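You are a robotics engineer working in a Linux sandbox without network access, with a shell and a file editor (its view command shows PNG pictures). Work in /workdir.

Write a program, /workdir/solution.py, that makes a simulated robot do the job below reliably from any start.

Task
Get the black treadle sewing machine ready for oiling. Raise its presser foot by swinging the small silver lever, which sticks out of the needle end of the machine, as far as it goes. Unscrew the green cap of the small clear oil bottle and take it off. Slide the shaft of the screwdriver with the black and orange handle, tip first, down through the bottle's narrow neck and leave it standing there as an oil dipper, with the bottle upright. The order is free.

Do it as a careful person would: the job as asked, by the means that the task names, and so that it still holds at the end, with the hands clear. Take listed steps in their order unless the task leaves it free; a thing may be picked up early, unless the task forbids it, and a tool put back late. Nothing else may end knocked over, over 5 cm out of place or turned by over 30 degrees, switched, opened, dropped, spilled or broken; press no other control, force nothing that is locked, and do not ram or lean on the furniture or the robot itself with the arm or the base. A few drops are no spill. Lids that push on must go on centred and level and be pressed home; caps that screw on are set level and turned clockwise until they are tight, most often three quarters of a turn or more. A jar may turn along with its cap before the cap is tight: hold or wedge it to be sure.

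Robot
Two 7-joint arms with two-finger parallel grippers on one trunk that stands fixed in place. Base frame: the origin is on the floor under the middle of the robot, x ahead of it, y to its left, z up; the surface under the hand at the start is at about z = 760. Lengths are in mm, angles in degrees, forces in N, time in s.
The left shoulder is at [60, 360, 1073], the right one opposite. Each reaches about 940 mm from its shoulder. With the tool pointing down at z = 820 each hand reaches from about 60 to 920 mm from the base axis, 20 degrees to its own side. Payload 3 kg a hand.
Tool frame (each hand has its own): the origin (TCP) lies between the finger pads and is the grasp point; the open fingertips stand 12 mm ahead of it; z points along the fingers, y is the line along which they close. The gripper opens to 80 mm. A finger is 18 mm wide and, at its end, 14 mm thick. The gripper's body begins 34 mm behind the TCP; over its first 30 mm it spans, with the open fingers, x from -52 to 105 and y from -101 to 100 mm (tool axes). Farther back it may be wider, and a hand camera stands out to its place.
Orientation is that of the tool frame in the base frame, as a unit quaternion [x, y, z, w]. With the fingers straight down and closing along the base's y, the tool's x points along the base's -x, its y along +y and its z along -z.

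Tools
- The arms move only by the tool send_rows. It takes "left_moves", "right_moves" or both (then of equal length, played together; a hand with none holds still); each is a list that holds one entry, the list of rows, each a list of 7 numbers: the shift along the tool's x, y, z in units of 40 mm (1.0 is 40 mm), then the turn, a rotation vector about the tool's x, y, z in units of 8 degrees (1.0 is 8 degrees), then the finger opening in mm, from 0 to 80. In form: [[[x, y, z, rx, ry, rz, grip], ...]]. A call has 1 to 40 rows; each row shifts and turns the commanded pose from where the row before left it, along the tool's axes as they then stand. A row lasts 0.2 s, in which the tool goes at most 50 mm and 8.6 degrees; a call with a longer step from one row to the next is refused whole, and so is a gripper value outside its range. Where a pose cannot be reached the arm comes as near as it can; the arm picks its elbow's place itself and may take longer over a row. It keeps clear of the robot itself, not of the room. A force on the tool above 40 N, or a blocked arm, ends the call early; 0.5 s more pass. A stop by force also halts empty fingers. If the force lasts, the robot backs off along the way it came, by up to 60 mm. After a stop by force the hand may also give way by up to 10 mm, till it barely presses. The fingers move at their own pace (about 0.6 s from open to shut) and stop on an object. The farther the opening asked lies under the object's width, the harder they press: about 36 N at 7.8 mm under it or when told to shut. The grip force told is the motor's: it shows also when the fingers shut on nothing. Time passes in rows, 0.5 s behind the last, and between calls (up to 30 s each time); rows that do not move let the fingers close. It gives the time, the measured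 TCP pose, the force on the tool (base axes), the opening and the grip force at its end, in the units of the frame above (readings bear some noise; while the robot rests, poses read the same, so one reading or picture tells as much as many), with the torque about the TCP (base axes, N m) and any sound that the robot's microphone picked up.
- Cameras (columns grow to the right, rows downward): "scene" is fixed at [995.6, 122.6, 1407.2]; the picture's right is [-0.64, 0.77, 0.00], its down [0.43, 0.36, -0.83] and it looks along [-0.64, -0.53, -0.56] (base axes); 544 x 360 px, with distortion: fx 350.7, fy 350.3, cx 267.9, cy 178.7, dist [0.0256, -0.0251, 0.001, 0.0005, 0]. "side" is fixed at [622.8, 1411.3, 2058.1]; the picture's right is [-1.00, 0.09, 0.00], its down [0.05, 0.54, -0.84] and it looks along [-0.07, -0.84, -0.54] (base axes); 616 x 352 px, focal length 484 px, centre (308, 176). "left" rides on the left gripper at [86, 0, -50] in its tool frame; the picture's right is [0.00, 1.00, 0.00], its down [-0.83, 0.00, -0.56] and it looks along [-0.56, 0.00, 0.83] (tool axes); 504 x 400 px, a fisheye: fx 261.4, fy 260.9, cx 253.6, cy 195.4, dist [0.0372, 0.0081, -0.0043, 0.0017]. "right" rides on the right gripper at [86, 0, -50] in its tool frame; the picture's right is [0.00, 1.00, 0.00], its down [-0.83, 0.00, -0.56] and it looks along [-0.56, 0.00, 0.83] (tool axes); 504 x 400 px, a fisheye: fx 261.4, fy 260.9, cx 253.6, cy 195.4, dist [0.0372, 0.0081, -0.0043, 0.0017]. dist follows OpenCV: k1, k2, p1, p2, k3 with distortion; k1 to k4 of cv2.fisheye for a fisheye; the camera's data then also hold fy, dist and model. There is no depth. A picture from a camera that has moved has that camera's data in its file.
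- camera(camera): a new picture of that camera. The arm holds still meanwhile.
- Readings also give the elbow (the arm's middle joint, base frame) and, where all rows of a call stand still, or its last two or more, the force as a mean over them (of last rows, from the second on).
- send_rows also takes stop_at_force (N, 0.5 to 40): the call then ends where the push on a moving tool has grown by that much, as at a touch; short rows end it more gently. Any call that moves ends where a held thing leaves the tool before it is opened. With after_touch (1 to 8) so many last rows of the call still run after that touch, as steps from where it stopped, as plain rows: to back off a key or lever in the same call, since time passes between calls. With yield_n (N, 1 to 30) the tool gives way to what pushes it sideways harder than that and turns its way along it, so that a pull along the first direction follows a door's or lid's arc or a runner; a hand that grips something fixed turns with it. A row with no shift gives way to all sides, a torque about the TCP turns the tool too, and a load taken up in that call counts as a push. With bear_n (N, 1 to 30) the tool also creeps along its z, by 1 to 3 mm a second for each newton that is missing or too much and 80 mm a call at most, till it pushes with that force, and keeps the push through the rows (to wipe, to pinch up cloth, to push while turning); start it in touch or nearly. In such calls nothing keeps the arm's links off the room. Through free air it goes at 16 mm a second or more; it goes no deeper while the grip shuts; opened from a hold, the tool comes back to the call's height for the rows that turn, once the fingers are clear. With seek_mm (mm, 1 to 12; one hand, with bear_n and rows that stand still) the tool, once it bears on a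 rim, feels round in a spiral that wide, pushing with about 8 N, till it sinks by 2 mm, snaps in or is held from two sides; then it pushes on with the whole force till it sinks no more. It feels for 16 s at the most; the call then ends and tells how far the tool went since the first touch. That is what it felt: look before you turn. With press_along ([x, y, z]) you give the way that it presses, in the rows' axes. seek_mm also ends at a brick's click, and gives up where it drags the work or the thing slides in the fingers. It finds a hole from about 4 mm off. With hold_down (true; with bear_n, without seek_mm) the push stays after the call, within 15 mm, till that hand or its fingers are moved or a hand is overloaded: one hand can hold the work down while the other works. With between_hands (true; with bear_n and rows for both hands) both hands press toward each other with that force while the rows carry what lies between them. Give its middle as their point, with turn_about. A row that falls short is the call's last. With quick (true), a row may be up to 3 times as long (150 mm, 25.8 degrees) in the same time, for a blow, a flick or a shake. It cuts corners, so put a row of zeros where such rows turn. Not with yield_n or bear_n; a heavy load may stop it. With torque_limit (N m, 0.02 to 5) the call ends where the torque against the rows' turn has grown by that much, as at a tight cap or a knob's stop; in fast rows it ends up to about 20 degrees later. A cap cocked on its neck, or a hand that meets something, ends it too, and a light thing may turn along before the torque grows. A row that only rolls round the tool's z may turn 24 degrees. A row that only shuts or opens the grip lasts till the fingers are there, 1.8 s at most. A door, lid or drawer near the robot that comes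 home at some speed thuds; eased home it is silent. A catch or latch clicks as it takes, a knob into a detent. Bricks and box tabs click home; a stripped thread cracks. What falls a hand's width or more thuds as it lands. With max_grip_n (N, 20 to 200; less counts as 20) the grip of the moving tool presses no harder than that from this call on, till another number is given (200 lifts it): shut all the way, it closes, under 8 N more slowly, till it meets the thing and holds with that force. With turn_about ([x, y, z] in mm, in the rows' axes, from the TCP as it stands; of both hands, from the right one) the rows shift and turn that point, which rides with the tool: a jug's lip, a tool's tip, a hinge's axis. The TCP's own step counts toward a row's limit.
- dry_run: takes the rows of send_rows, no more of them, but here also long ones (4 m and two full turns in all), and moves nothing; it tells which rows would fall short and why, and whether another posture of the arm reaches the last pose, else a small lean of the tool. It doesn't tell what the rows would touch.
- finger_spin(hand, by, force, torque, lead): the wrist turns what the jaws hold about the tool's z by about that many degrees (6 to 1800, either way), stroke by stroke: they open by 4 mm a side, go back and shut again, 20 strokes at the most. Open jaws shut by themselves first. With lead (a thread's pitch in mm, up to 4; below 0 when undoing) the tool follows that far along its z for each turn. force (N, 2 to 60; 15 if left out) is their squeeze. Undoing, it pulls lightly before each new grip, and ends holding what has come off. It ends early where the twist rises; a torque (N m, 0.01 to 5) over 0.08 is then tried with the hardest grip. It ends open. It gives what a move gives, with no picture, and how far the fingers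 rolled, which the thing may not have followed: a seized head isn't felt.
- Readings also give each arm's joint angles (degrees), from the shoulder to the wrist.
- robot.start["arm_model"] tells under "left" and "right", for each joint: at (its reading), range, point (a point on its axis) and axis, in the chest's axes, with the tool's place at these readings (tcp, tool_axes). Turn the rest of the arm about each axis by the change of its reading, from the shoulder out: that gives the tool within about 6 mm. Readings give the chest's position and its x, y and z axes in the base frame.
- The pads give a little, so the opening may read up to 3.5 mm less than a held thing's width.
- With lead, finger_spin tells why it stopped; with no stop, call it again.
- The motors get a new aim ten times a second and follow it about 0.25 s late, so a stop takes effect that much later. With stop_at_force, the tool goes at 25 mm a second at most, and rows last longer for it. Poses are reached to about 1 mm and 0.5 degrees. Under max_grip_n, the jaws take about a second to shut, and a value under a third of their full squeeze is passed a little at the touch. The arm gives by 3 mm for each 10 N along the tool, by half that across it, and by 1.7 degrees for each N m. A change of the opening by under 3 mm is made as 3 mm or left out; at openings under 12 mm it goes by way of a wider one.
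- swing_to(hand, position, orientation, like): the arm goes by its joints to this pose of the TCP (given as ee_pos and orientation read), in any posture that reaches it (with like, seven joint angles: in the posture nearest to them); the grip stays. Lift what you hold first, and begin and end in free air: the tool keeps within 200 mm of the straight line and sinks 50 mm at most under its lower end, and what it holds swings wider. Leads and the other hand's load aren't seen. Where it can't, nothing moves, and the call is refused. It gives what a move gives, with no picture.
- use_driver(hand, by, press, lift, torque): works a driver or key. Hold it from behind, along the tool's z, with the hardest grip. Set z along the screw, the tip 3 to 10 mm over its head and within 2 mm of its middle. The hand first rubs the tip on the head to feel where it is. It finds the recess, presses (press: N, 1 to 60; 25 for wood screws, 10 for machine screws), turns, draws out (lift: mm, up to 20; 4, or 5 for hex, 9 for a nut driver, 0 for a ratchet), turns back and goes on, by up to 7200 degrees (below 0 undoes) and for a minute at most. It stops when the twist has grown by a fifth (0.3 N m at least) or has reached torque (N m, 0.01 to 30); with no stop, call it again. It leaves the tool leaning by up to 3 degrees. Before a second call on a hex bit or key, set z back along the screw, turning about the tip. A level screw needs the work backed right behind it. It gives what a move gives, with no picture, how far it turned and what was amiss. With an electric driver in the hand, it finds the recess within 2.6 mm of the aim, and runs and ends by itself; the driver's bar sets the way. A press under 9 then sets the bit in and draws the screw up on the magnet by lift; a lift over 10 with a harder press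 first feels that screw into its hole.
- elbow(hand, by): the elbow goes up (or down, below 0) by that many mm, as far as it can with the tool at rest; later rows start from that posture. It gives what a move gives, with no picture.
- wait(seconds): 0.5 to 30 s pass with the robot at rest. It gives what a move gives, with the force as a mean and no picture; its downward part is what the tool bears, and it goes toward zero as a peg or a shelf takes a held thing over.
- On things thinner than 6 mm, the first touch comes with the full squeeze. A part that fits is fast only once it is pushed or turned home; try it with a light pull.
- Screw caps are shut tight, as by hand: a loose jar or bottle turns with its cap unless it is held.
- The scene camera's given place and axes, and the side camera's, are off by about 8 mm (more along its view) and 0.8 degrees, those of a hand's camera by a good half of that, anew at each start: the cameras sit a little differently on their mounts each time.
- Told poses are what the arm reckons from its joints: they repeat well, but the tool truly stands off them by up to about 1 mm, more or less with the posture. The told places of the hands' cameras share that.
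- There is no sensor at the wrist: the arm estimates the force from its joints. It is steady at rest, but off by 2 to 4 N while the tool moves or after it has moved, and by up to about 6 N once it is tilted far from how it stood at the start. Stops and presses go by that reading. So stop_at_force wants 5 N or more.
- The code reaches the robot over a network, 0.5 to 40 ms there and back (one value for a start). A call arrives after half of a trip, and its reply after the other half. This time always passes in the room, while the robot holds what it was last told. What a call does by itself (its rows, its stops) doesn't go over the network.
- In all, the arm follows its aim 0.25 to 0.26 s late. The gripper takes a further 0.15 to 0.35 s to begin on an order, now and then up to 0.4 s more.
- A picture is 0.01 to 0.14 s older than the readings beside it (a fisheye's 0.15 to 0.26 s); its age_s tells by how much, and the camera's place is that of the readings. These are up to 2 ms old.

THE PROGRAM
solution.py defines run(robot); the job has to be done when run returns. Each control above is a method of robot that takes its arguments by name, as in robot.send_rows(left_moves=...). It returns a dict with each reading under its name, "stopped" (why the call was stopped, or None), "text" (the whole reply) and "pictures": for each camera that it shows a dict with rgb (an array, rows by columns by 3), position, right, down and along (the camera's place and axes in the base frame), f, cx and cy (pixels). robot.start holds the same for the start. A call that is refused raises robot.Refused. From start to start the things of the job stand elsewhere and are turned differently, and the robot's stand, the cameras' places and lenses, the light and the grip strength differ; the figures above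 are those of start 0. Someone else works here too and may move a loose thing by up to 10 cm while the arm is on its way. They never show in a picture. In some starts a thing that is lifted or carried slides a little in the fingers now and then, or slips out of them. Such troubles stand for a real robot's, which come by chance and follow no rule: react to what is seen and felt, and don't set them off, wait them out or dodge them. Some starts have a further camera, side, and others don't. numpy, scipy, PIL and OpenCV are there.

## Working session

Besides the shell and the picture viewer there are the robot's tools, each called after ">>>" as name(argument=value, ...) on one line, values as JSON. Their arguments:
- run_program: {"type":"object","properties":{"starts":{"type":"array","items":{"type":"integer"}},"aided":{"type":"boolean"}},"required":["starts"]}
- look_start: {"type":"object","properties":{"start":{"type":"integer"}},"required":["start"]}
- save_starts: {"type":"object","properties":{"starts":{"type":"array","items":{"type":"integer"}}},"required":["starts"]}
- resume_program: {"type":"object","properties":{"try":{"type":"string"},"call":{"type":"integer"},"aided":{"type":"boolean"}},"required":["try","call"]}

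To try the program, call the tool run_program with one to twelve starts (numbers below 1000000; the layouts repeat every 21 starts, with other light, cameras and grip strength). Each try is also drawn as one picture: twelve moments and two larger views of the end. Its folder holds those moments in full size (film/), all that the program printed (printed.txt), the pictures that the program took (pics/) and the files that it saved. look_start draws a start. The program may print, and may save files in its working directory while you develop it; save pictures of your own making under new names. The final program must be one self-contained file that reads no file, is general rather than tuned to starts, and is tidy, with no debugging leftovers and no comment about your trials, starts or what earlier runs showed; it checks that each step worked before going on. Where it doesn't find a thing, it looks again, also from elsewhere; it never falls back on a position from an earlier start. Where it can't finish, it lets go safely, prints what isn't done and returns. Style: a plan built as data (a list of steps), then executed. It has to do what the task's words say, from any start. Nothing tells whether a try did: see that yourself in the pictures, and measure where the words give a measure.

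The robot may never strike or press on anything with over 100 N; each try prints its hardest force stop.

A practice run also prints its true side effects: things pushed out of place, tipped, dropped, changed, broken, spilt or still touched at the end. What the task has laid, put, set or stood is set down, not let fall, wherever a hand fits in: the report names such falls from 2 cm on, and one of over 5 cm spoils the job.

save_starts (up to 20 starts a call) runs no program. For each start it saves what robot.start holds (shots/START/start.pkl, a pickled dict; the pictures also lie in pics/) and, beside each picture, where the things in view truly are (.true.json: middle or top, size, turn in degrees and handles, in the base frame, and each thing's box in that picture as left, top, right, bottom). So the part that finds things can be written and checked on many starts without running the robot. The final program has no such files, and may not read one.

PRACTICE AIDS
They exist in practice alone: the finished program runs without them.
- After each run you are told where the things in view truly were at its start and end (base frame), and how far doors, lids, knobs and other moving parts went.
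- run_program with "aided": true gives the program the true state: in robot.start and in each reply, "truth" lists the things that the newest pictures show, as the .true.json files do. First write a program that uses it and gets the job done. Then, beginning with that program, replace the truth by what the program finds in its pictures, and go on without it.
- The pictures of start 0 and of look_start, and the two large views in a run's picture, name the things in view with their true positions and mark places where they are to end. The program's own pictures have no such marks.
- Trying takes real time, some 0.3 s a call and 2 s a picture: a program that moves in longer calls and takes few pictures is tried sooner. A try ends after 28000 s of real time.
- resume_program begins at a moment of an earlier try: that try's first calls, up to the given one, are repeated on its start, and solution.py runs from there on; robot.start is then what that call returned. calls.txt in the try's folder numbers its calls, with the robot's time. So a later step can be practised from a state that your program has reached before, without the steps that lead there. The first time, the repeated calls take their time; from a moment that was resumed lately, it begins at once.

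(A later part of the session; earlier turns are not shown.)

View /workdir/view/a.png

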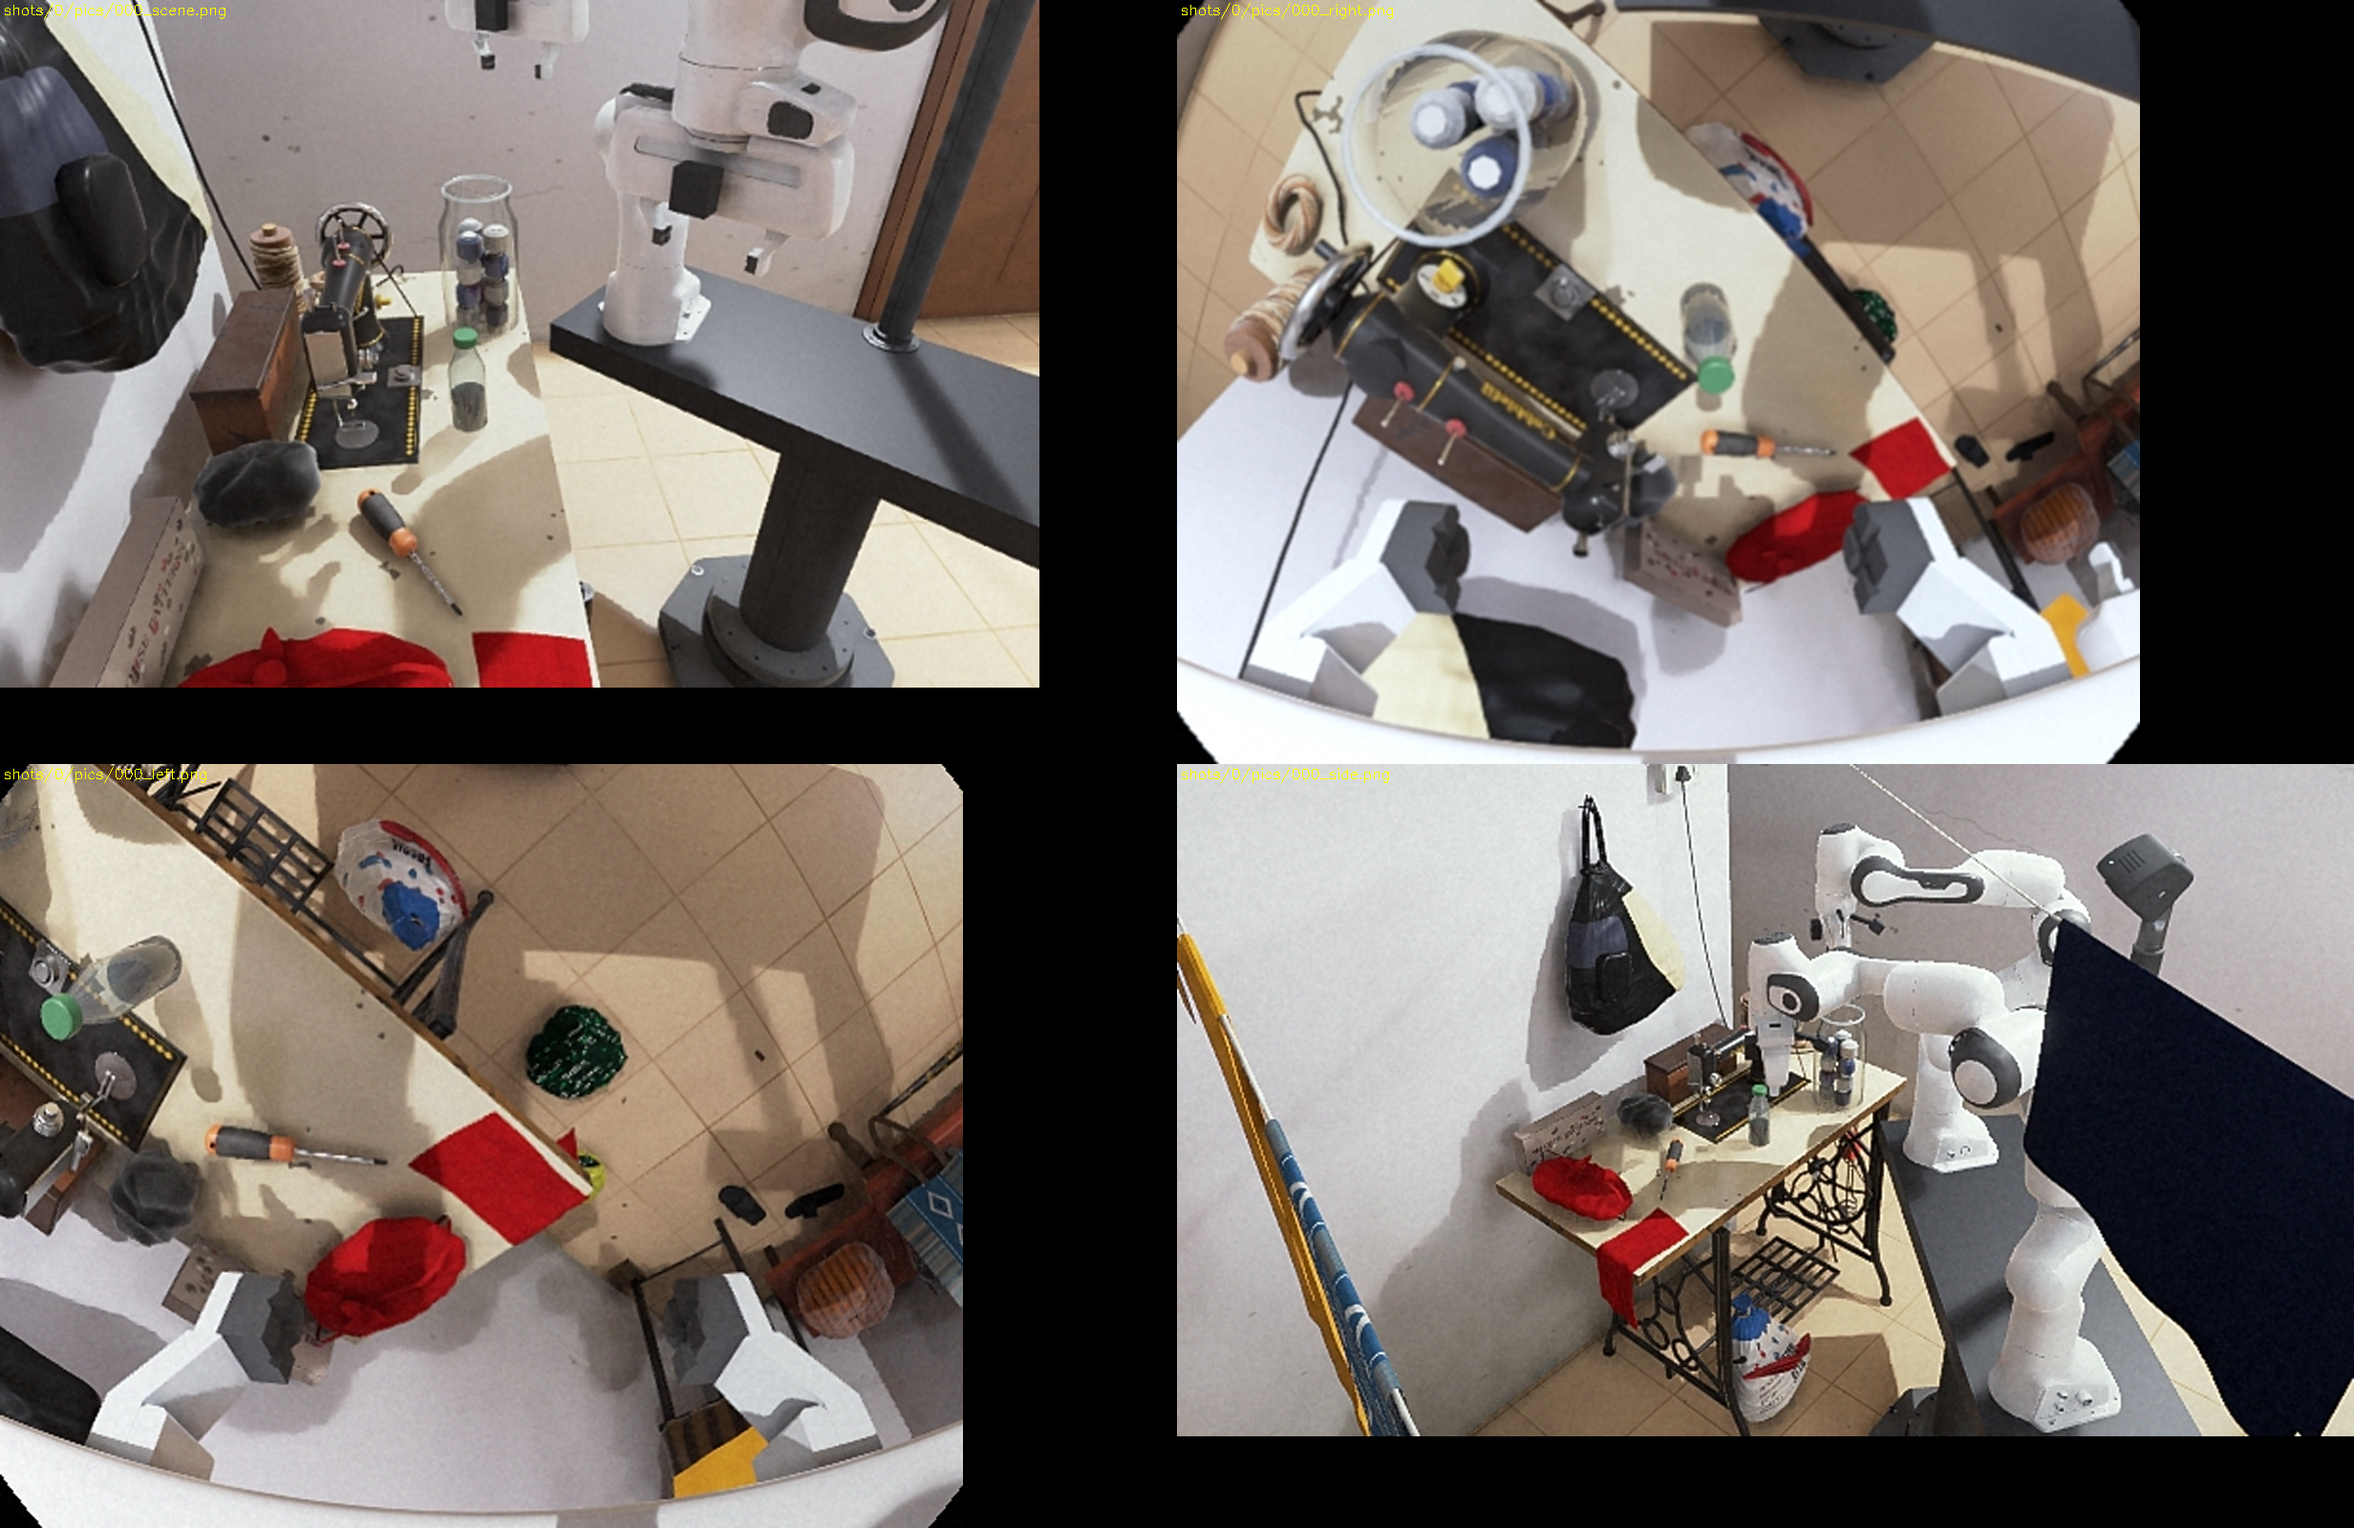

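View /workdir/view/b.png

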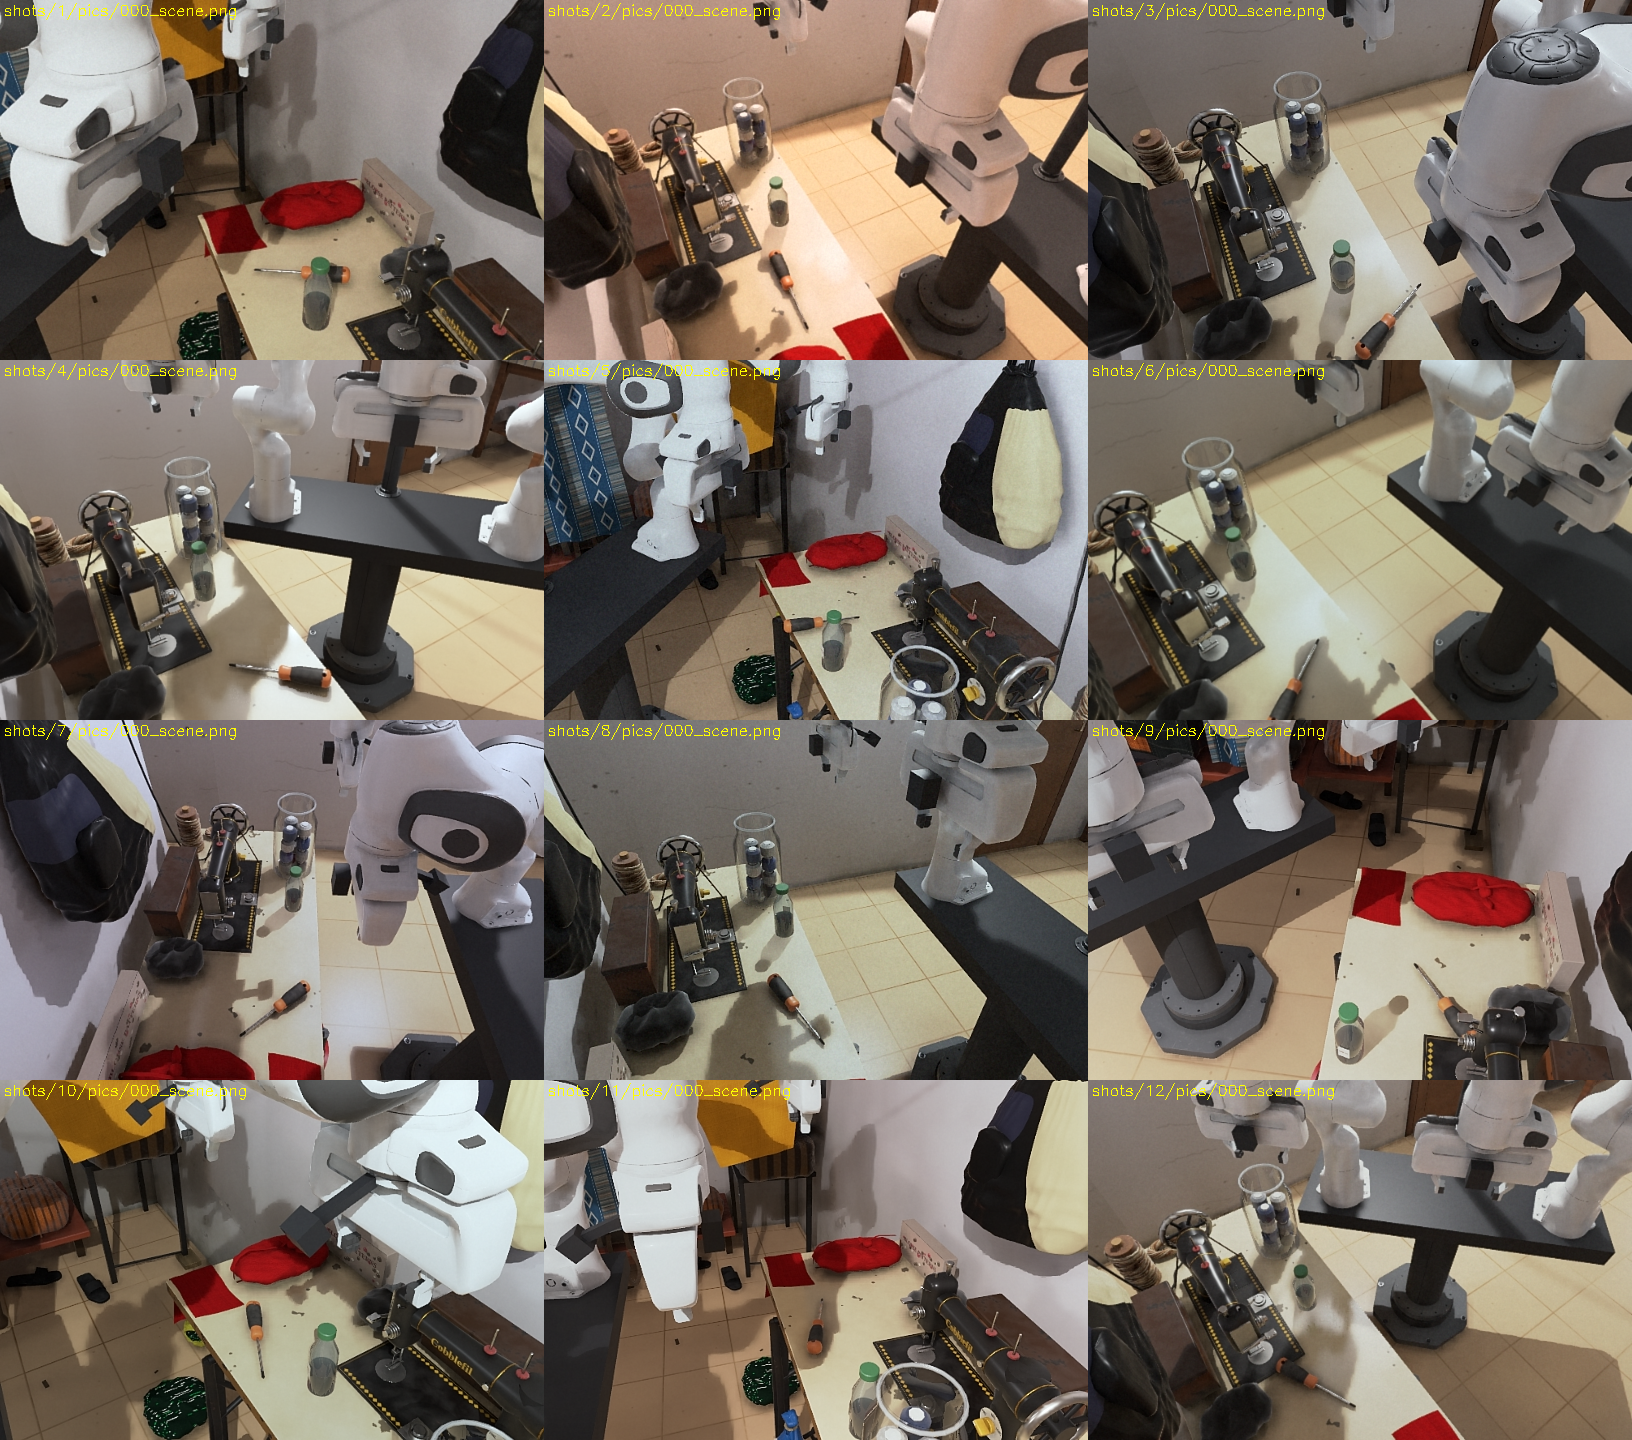

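View /workdir/view/c.png

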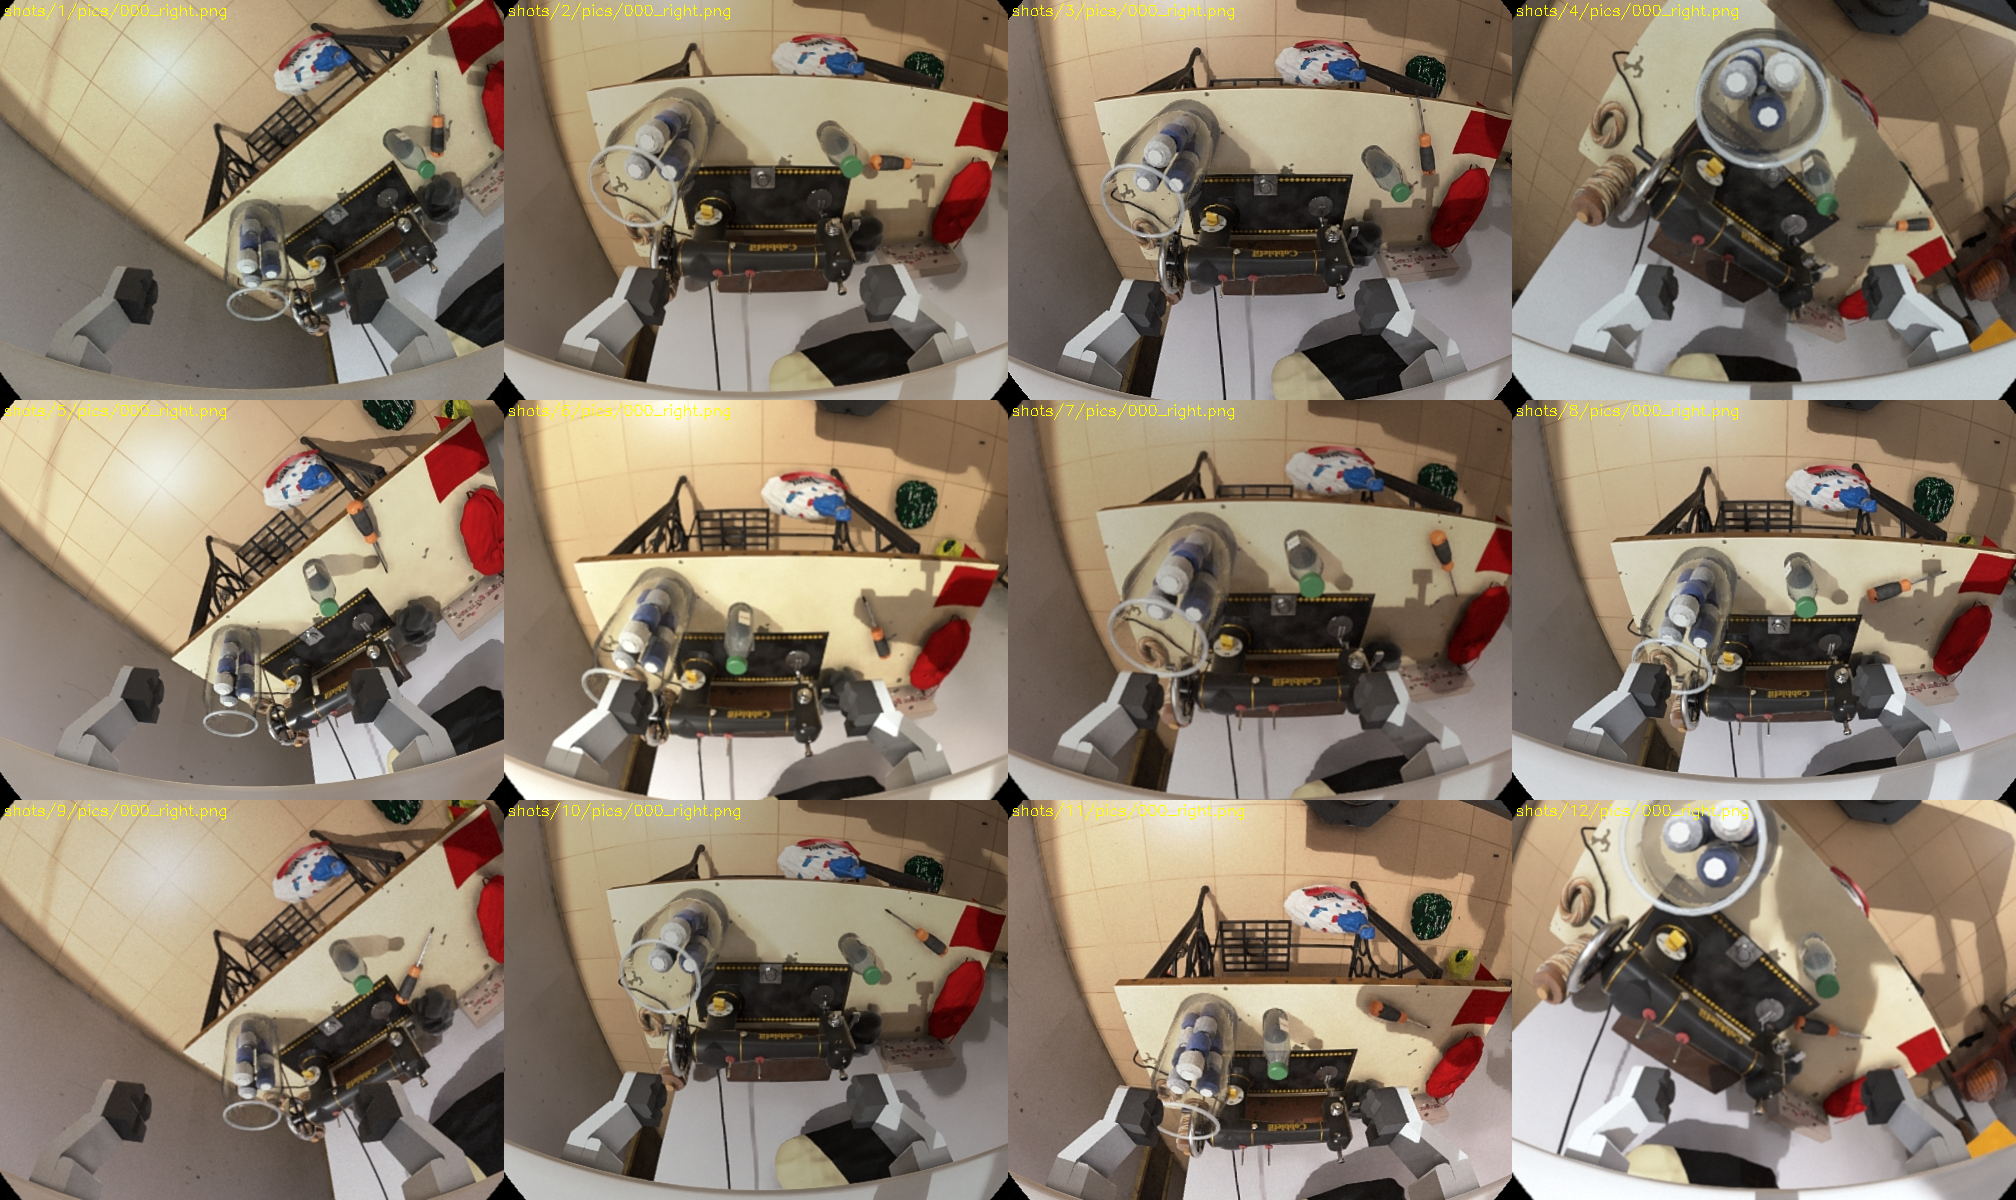

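```bash
cd /workdir; cat > dev/kin0.py <<'E'
import pickle,numpy as np
from scipy.spatial.transform import Rotation as Rot
np.set_printoptions(precision=2,suppress=True,linewidth=160)
for s in (0,1,2,7):
  st=pickle.load(open(f'shots/{s}/start.pkl','rb'))
  for h in ('left','right'):
    m=st['arm_model'][h]
    P=np.array(m['point']+[m['tcp']],float);A=np.array(m['axis'],float);A/=np.linalg.norm(A,axis=1)[:,None];Rt=np.array(m['tool_axes']).T
    for j in range(7):
        R=Rot.from_rotvec(-np.radians(m['at'][j])*A[j]).as_matrix()
        P[j+1:]=(P[j+1:]-P[j])@R.T+P[j];A[j+1:]=A[j+1:]@R.T;Rt=R@Rt
    print(s,h);print(P.T);print(A.T);print(Rt)
    if s: break
print(st['pictures']['left'].keys())
for s in range(0,40,3):
  st=pickle.load(open(f'shots/{s}/start.pkl','rb'))
  o=[]
  for h in ('left','right'):
    p=st['pictures'][h];R=Rot.from_quat(st[h+'_orientation']).as_matrix()
    o+=[R.T@(p['position']-st[h+'_ee_pos']),R.T@p['along']*100,R.T@p['right']*100]
  print(s,*o,p['f'],p['cx'],p['cy'],p['dist'])
E
python3 dev/kin0.py
```

```text
0 left
[[ 60.    60.    59.99 142.46  59.98  59.98 -28.09 -28.07]
 [360.   360.   359.96 360.04 359.99 359.99 359.92 359.91]
 [  0.     0.   315.98 315.98 699.97 699.97 806.88 906.88]]
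[[ 0.  0.  0. -0. -0. -0.  0.]
 [ 0.  1.  0.  1.  0.  1.  0.]
 [-1.  0. -1. -0. -1.  0. -1.]]
[[ 1. -0. -0.]
 [ 0.  1. -0.]
 [ 0.  0.  1.]]
0 right
[[  60.     60.     59.94  142.54   60.06   60.06  -27.97  -27.96]
 [-360.   -360.   -359.96 -360.02 -360.02 -360.02 -360.02 -360.04]
 [   0.      0.    315.97  316.01  699.96  699.96  806.94  906.94]]
[[ 0.  0. -0. -0. -0. -0. -0.]
 [ 0.  1. -0.  1. -0.  1. -0.]
 [ 1.  0.  1.  0.  1.  0.  1.]]
[[ 1. -0. -0.]
 [ 0.  1. -0.]
 [ 0.  0.  1.]]
1 left
[[ 60.    60.    59.97 142.45  59.89  59.89 -28.09 -28.13]
 [360.   360.   360.03 360.04 360.03 360.03 360.05 360.06]
 [  0.     0.   315.98 316.02 700.08 700.08 807.15 907.15]]
[[ 0.  0.  0.  0.  0.  0.  0.]
 [ 0.  1.  0.  1. -0.  1. -0.]
 [-1.  0. -1. -0. -1. -0. -1.]]
[[ 1.  0. -0.]
 [-0.  1.  0.]
 [ 0. -0.  1.]]
2 left
[[ 60.    60.    59.95 142.54  60.02  60.02 -27.93 -27.96]
 [360.   360.   360.03 360.02 359.94 359.94 359.94 359.91]
 [  0.     0.   315.96 316.02 700.02 700.02 807.08 907.08]]
[[ 0. -0.  0. -0.  0. -0. -0.]
 [ 0.  1. -0.  1.  0.  1.  0.]
 [-1.  0. -1.  0. -1.  0. -1.]]
[[ 1. -0.  0.]
 [ 0.  1. -0.]
 [-0.  0.  1.]]
7 left
[[ 60.    60.    59.94 142.55  60.05  60.05 -27.93 -27.94]
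 [360.   360.   360.02 359.98 359.97 359.97 359.98 359.96]
 [  0.     0.   316.04 316.03 699.94 699.94 807.03 907.03]]
[[ 0. -0. -0. -0.  0. -0. -0.]
 [ 0.  1.  0.  1.  0.  1.  0.]
 [-1.  0. -1.  0. -1.  0. -1.]]
[[ 1.  0.  0.]
 [-0.  1. -0.]
 [-0.  0.  1.]]
dict_keys(['position', 'right', 'down', 'along', 'f', 'cx', 'cy', 'fy', 'dist', 'model', 'age_s', 'rgb'])
0 [ 85.4   0.2 -51.2] [-56.1    0.1   82.78] [ -0.12 100.    -0.2 ] [ 85.8   -0.8  -49.36] [-56.21   0.17  82.71] [ -0.11 100.    -0.28] 261.4 253.6 195.4 [ 0.04  0.01 -0.    0.  ]
3 [ 87.1   0.4 -50.9] [-56.33  -0.04  82.63] [ -0.09 100.    -0.01] [ 86.1    0.73 -49.5 ] [-56.24   0.01  82.68] [  0. 100.   0.] 261.4 253.6 195.4 [ 0.04  0.01 -0.    0.  ]
6 [ 87.4  -0.8 -51.6] [-56.3    0.    82.65] [ -0.02 100.    -0.01] [ 86.9   0.3 -49.1] [-56.26   0.03  82.67] [  0.03 100.    -0.01] 261.4 253.6 195.4 [ 0.04  0.01 -0.    0.  ]
9 [ 87.    0.6 -51.3] [-56.29  -0.03  82.66] [ -0.03 100.     0.02] [ 86.4    1.   -49.64] [-56.18  -0.16  82.73] [ -0.06 100.     0.15] 261.4 253.6 195.4 [ 0.04  0.01 -0.    0.  ]
12 [ 86.4   1.  -51.3] [-56.41   0.18  82.57] [  0.17 100.    -0.09] [ 85.7   0.6 -49.5] [-56.37   0.1   82.61] [  0.08 100.    -0.07] 261.4 253.6 195.4 [ 0.04  0.01 -0.    0.  ]
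15 [ 85.7   1.1 -51.2] [-56.27  -0.05  82.67] [ -0.09 100.     0.  ] [ 85.5   0.4 -49.5] [-56.33  -0.09  82.63] [ -0.08 100.     0.05] 261.4 253.6 195.4 [ 0.04  0.01 -0.    0.  ]
18 [ 87.4   -0.07 -51.  ] [-56.25   0.16  82.68] [  0.17 100.    -0.08] [ 86.2    0.77 -48.6 ] [-56.28   0.03  82.66] [ -0.09 100.    -0.1 ] 261.4 253.6 195.4 [ 0.04  0.01 -0.    0.  ]
21 [ 85.   -0.3 -51.2] [-56.13  -0.07  82.76] [ -0.06 100.     0.05] [ 85.8   -0.83 -49.5 ] [-56.1   -0.04  82.78] [ -0.1  100.    -0.02] 261.4 253.6 195.4 [ 0.04  0.01 -0.    0.  ]
24 [ 85.9   -0.57 -50.9 ] [-56.37   0.07  82.6 ] [  0.17 100.     0.03] [ 86.4   -0.97 -49.6 ] [-56.33   0.11  82.62] [  0.24 100.     0.03] 261.4 253.6 195.4 [ 0.04  0.01 -0.    0.  ]
27 [ 85.2  -0.2 -51.2] [-56.12  -0.08  82.77] [  0.09 100.     0.16] [ 85.8  -0.9 -49.3] [-56.09   0.05  82.79] [  0.09 100.     0.  ] 261.4 253.6 195.4 [ 0.04  0.01 -0.    0.  ]
30 [ 86.9   -0.23 -50.8 ] [-56.18   0.08  82.73] [  0.01 100.    -0.09] [ 87.     0.77 -49.1 ] [-56.11   0.14  82.78] [  0.12 100.    -0.08] 261.4 253.6 195.4 [ 0.04  0.01 -0.    0.  ]
33 [ 85.3  -0.8 -51. ] [-56.33  -0.07  82.62] [ -0.16 100.    -0.02] [ 86.61  -0.78 -49.47] [-56.24  -0.04  82.68] [ -0.25 100.    -0.13] 261.4 253.6 195.4 [ 0.04  0.01 -0.    0.  ]
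36 [ 86.8    0.7  -51.07] [-56.27  -0.05  82.66] [ -0.17 100.    -0.07] [ 86.2   0.4 -49.7] [-56.35  -0.04  82.61] [ -0.15 100.    -0.06] 261.4 253.6 195.4 [ 0.04  0.01 -0.    0.  ]
39 [ 86.8   -0.73 -51.3 ] [-56.28   0.03  82.66] [ -0.13 100.    -0.12] [ 86.8   0.2 -49.8] [-56.34   0.    82.62] [ -0.08 100.    -0.05] 261.4 253.6 195.4 [ 0.04  0.01 -0.    0.  ]
```

```bash
cd /workdir; cat > dev/base.py <<'E'
import numpy as np, cv2, pickle, json, time
from scipy.spatial.transform import Rotation as Rot
np.set_printoptions(precision=1,suppress=True,linewidth=170)
UP=np.array([0,0,1.])
def unit(v):
    v=np.asarray(v,float); return v/np.linalg.norm(v,axis=-1,keepdims=True)
def rot(axis,deg): return Rot.from_rotvec(unit(axis)*np.radians(deg)).as_matrix()
def frame(z,x):
    z=unit(z);x=np.asarray(x,float);x=unit(x-z*(x@z));return np.column_stack([x,np.cross(z,x),z])
def aim(az,pitch,roll=0):
    a,p=np.radians([az,pitch]);h=np.array([np.cos(a),np.sin(a),0])
    return frame(h*np.cos(p)-UP*np.sin(p),h*np.sin(p)+UP*np.cos(p))@rot(UP,roll)
SH={'left':np.array([60,360,1073.]),'right':np.array([60,-360,1073.])}
SG={'left':np.array([-1,1,-1,1,-1,1,-1.]),'right':np.ones(7)}
LIM=np.array([[-164,164],[-99,99],[-164,164],[6,174],[-164,164],[-33,179],[-209,119.]])
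def Rz(a):
    c,s=np.cos(a),np.sin(a);o=np.zeros(np.shape(a)+(3,3));o[...,0,0]=c;o[...,1,1]=c;o[...,0,1]=-s;o[...,1,0]=s;o[...,2,2]=1;return o
def Ry(a):
    c,s=np.cos(a),np.sin(a);o=np.zeros(np.shape(a)+(3,3));o[...,0,0]=c;o[...,2,2]=c;o[...,0,2]=s;o[...,2,0]=-s;o[...,1,1]=1;return o
OFF=np.array([[0,0,0],[0,0,0],[0,0,316],[82.5,0,0],[-82.5,0,384],[0,0,0],[-88,0,107.]])
def fk(h,q):
    q=np.radians(np.asarray(q,float)*SG[h]);R=np.broadcast_to(np.eye(3),q.shape[:-1]+(3,3));p=np.broadcast_to(SH[h],q.shape[:-1]+(3,));Ps=[];Rs=[]
    for j in range(7):
        p=p+R@OFF[j];R=R@(Ry if j%2 else Rz)(q[...,j]);Ps.append(p);Rs.append(R)
    Ps.append(p+R[...,2]*100);Rs.append(R)
    return np.stack(Ps,-2),np.stack(Rs,-3)
def wrap(a): return (a+180)%360-180
def ik(h,p,R,step=4):
    q7=np.arange(LIM[6,0],LIM[6,1],step);R6=R@Rz(-np.radians(q7*SG[h][6]))
    W=p-R[:,2]*207+R6[:,:,0]*88-SH[h];d=np.linalg.norm(W,axis=1)
    a,b=np.hypot(316,82.5),np.hypot(384,82.5)
    with np.errstate(invalid='ignore'):
        q4=np.arccos((d*d-a*a-b*b)/(2*a*b))+np.arctan2(82.5,316)+np.arctan2(82.5,384)
        v=np.einsum('nji,j->ni',Ry(q4),[82.5,0,316])+[-82.5,0,384]
        w=np.einsum('nji,nj->ni',R6,W);out=[]
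        s5=-w[:,1]/v[:,0]
        for q5 in (np.arcsin(s5),np.pi-np.arcsin(s5)):
            q6=np.arctan2(v[:,0]*np.cos(q5),v[:,2])-np.arctan2(w[:,0],w[:,2])
            R3=R6@Ry(-q6)@Rz(-q5)@Ry(-q4)
            for s in (1,-1):
                q2=s*np.arccos(np.clip(R3[:,2,2],-1,1));q1=np.arctan2(s*R3[:,1,2],s*R3[:,0,2]);q3=np.arctan2(s*R3[:,2,1],-s*R3[:,2,0])
                q=wrap(np.degrees(np.column_stack([q1,q2,q3,q4,q5,q6]))*SG[h][:6])
                out.append(np.column_stack([q,q7]))
    q=np.concatenate(out)
    return q[((q>=LIM[:,0])&(q<=LIM[:,1])).all(1)]
def margin(q): return np.minimum(q-LIM[:,0],LIM[:,1]-q).min(-1)
def project(c,P):
    P=np.asarray(P,float);d=(P-c['position'])@np.array([c['right'],c['down'],c['along']]).T
    x,y,z=d[...,0],d[...,1],d[...,2];k=c.get('dist')
    if c.get('model')=='fisheye':
        r=np.hypot(x,y)+1e-9;t=np.arctan2(r,z);t2=t*t;s=t*(1+t2*(k[0]+t2*(k[1]+t2*(k[2]+t2*k[3]))))/r;u,v=x*s,y*s
    else:
        z=np.maximum(z,1e-3);u,v=x/z,y/z
        if k is not None:
            r2=np.minimum(u*u+v*v,2);s=1+r2*(k[0]+r2*(k[1]+r2*k[4]));u,v=u*s+2*k[2]*u*v+k[3]*(r2+2*u*u),v*s+k[2]*(r2+2*v*v)+2*k[3]*u*v
    return np.stack([c['cx']+c['f']*u,c['cy']+c.get('fy',c['f'])*v],-1)
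def rays(c,uv):
    uv=np.asarray(uv,float);u=(uv[...,0]-c['cx'])/c['f'];v=(uv[...,1]-c['cy'])/c.get('fy',c['f']);k=c.get('dist')
    if c.get('model')=='fisheye':
        r=np.hypot(u,v)+1e-9;t=r
        for _ in range(6):
            t2=t*t;t=r/(1+t2*(k[0]+t2*(k[1]+t2*(k[2]+t2*k[3]))))
        d=np.stack([u*np.sin(t)/r,v*np.sin(t)/r,np.cos(t)],-1)
    else:
        x,y=u,v
        if k is not None:
            for _ in range(6):
                r2=x*x+y*y;s=1+r2*(k[0]+r2*(k[1]+r2*k[4]));x,y=(u-2*k[2]*x*y-k[3]*(r2+2*x*x))/s,(v-k[2]*(r2+2*y*y)-2*k[3]*x*y)/s
        d=np.stack([x,y,np.ones_like(x)],-1)
    return unit(d@np.array([c['right'],c['down'],c['along']]))
def onplane(c,uv,z):
    d=rays(c,uv);return c['position']+d*((z-c['position'][2])/d[...,2])[...,None]
def tri(cs,uvs):
    A=np.zeros((3,3));b=np.zeros(3)
    for c,uv in zip(cs,uvs):
        d=rays(c,uv);M=np.eye(3)-np.outer(d,d);A+=M;b+=M@c['position']
    return np.linalg.solve(A,b)
def rectify(c,o,ex,ey,nx,ny):
    g=np.stack(np.meshgrid(np.arange(nx),np.arange(ny)),-1);P=np.asarray(o,float)+g[...,:1]*np.asarray(ex,float)+g[...,1:]*np.asarray(ey,float)
    uv=project(c,P).astype(np.float32);return cv2.remap(c['rgb'],uv[...,0],uv[...,1],cv2.INTER_CUBIC)
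CAMP=np.array([86,0,-50.]);CAMZ=unit([-.5625,0,.8268])
def loadpic(f):
    c=json.load(open(f[:-4]+'.json'));c={k:np.array(v) if isinstance(v,list) else v for k,v in c.items()};c['rgb']=cv2.imread(f)[...,::-1].copy();return c
class Bot:
    def __init__(s,robot):
        s.r=robot;s.s=dict(robot.start);s.grip={h:80. if s.s[h+'_width']>79 else s.s[h+'_width'] for h in SH};s.truth={};s.up(robot.start)
    def up(s,r):
        s.s.update(r);s.last=r
        for t in r.get('truth') or []: s.truth[t['name']]=t
        return r
    def pose(s,h): return np.array(s.s[h+'_ee_pos'],float),Rot.from_quat(s.s[h+'_orientation']).as_matrix()
    def q(s,h): return np.array(s.s[h+'_joint angles'])
    def rows(s,h,way,mm=30,deg=7,grip=None):
        p,R=s.pose(h);rows=[]
        if grip is not None: s.grip[h]=grip
        for p1,R1 in way:
            R1=R if R1 is None else R1;p1=np.asarray(p1,float)
            rv=Rot.from_matrix(R.T@R1).as_rotvec();n=int(max(1,np.ceil(np.linalg.norm(p1-p)/mm),np.ceil(np.degrees(np.linalg.norm(rv))/deg)));d=(p1-p)/n
            for i in range(n):
                rows.append([*(R.T@d/40),*(np.degrees(rv)/n/8),s.grip[h]]);R=R@Rot.from_rotvec(rv/n).as_matrix()
            p=p1
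        return [[float(x) for x in r] for r in rows]
    def move(s,h,p,R=None,mm=30,deg=7,grip=None,**k):
        return s.path(h,[(p,R)],mm,deg,grip,**k)
    def path(s,h,way,mm=30,deg=7,grip=None,**k):
        rows=s.rows(h,way,mm,deg,grip)
        for i in range(0,len(rows),40):
            r=s.up(s.r.send_rows(**{h+'_moves':[rows[i:i+40]]},**k))
            if r['stopped']: break
        s.say(h,'move',way[-1][0]);return r
    def jaws(s,h,w,**k):
        s.grip[h]=w;r=s.up(s.r.send_rows(**{h+'_moves':[[[0,0,0,0,0,0,w]]]},**k));s.say(h,'jaws');return r
    def say(s,h,what,p=None):
        print(f"{s.s['clock']:.1f}",h,what,'' if p is None else np.asarray(p,float),'at',s.pose(h)[0],'q',s.q(h).round(),'F',s.s[h+'_wrist_force'],'T',s.s[h+'_torque'],'w',s.s[h+'_width'],s.s[h+'_grasp_force'],s.s['stopped'] or '')
    def swing(s,h,p,R,like=None):
        if like is None:
            Q=ik(h,np.asarray(p,float),R);el=fk(h,Q)[0][:,3,2]
            like=Q[np.argmin(np.abs(Q-s.q(h)).sum(1)-4*np.minimum(margin(Q),25)+np.maximum(1200-el,0))]
        r=s.up(s.r.swing_to(hand=h,position=[float(x) for x in p],orientation=[float(x) for x in Rot.from_matrix(R).as_quat()],like=[float(x) for x in like]));s.say(h,'swing',p);print('   like',np.round(like));return r
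    def pic(s,c): return s.up(s.r.camera(camera=c))['pictures'][c]
    def look(s,h,eye,at,up=UP):
        F=frame(np.subtract(at,eye),up);R=F@frame(CAMZ,[1,0,0]).T;s.swing(h,eye-R@CAMP,R);return s.pic(h)
E
cat > dev/t1.py <<'E'
import sys;sys.path.insert(0,'dev')
from base import *
st=pickle.load(open('shots/0/start.pkl','rb'))
for h in SH:
    q=st[h+'_joint angles'];P,R=fk(h,q);print(P[-1],st[h+'_ee_pos'],P[3],st[h+'_elbow'])
    Q=ik(h,P[-1],R[-1],1);print(len(Q),Q[np.abs(Q-q).sum(1).argmin()],q,np.abs(fk(h,Q)[0][:,-1]-P[-1]).max())
# top view of the table in the canonical frame
ims=[]
for s,c in ((2,'left'),(2,'right'),(3,'left')):
    st=pickle.load(open(f'shots/{s}/start.pkl','rb'))
    im=rectify(st['pictures'][c],[1100,400,760],[0,-1.25,0],[-1.25,0,0],880,480).copy()
    for x in range(500,1101,100): cv2.line(im,(0,int((1100-x)/1.25)),(880,int((1100-x)/1.25)),(0,255,255),1);cv2.putText(im,str(x),(0,int((1100-x)/1.25)-2),0,.4,(0,0,255))
    for y in range(-700,401,100): cv2.line(im,(int((400-y)/1.25),0),(int((400-y)/1.25),480),(0,255,255),1);cv2.putText(im,str(y),(int((400-y)/1.25),470),0,.4,(0,0,255))
    ims.append(im)
cv2.imwrite('view/a.png',np.vstack(ims[:2])[...,::-1])
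E
python3 dev/t1.py
cat > dev/x1.py <<'E'
def run(robot):
    b=Bot(robot)
    L=np.array([820,-146,885.])
    b.pic('scene')
    print(b.last['text']); print(b.last.keys())
    b.move('right',[450,-400,1250]); print(b.last['text'],b.last['pictures'].keys())
    for eye in ([620,-60,1080],[700,20,1020],[800,60,1000],[700,-100,1060],[790,30,1080]):
        b.look('left',np.array(eye,float),L)
    print(b.last['text'])
E
cat dev/base.py dev/x1.py > solution.py
```

```text
[ 476.7  -90.  1137.4] [476.8, -90.2, 1137.2] [ 153.7  265.2 1371.1] [153.9, 265.0, 1371.0]
142 [40.7  9.5  7.1 96.6 -1.3 73.9 48. ] [41.5, 9.5, 6.2, 96.6, -1.1, 73.9, 47.9] 9.094947017729282e-13
[ 307.4 -451.3 1217.3] [307.5, -451.3, 1217.1] [-143.3 -325.8 1326.3] [-142.8, -326.0, 1326.0]
285 [-11.9 -53.7  -4.9 141.2  -4.   92.5 -15. ] [-11.6, -53.7, -5.1, 141.2, -4.2, 92.5, -14.8] 9.094947017729282e-13
```

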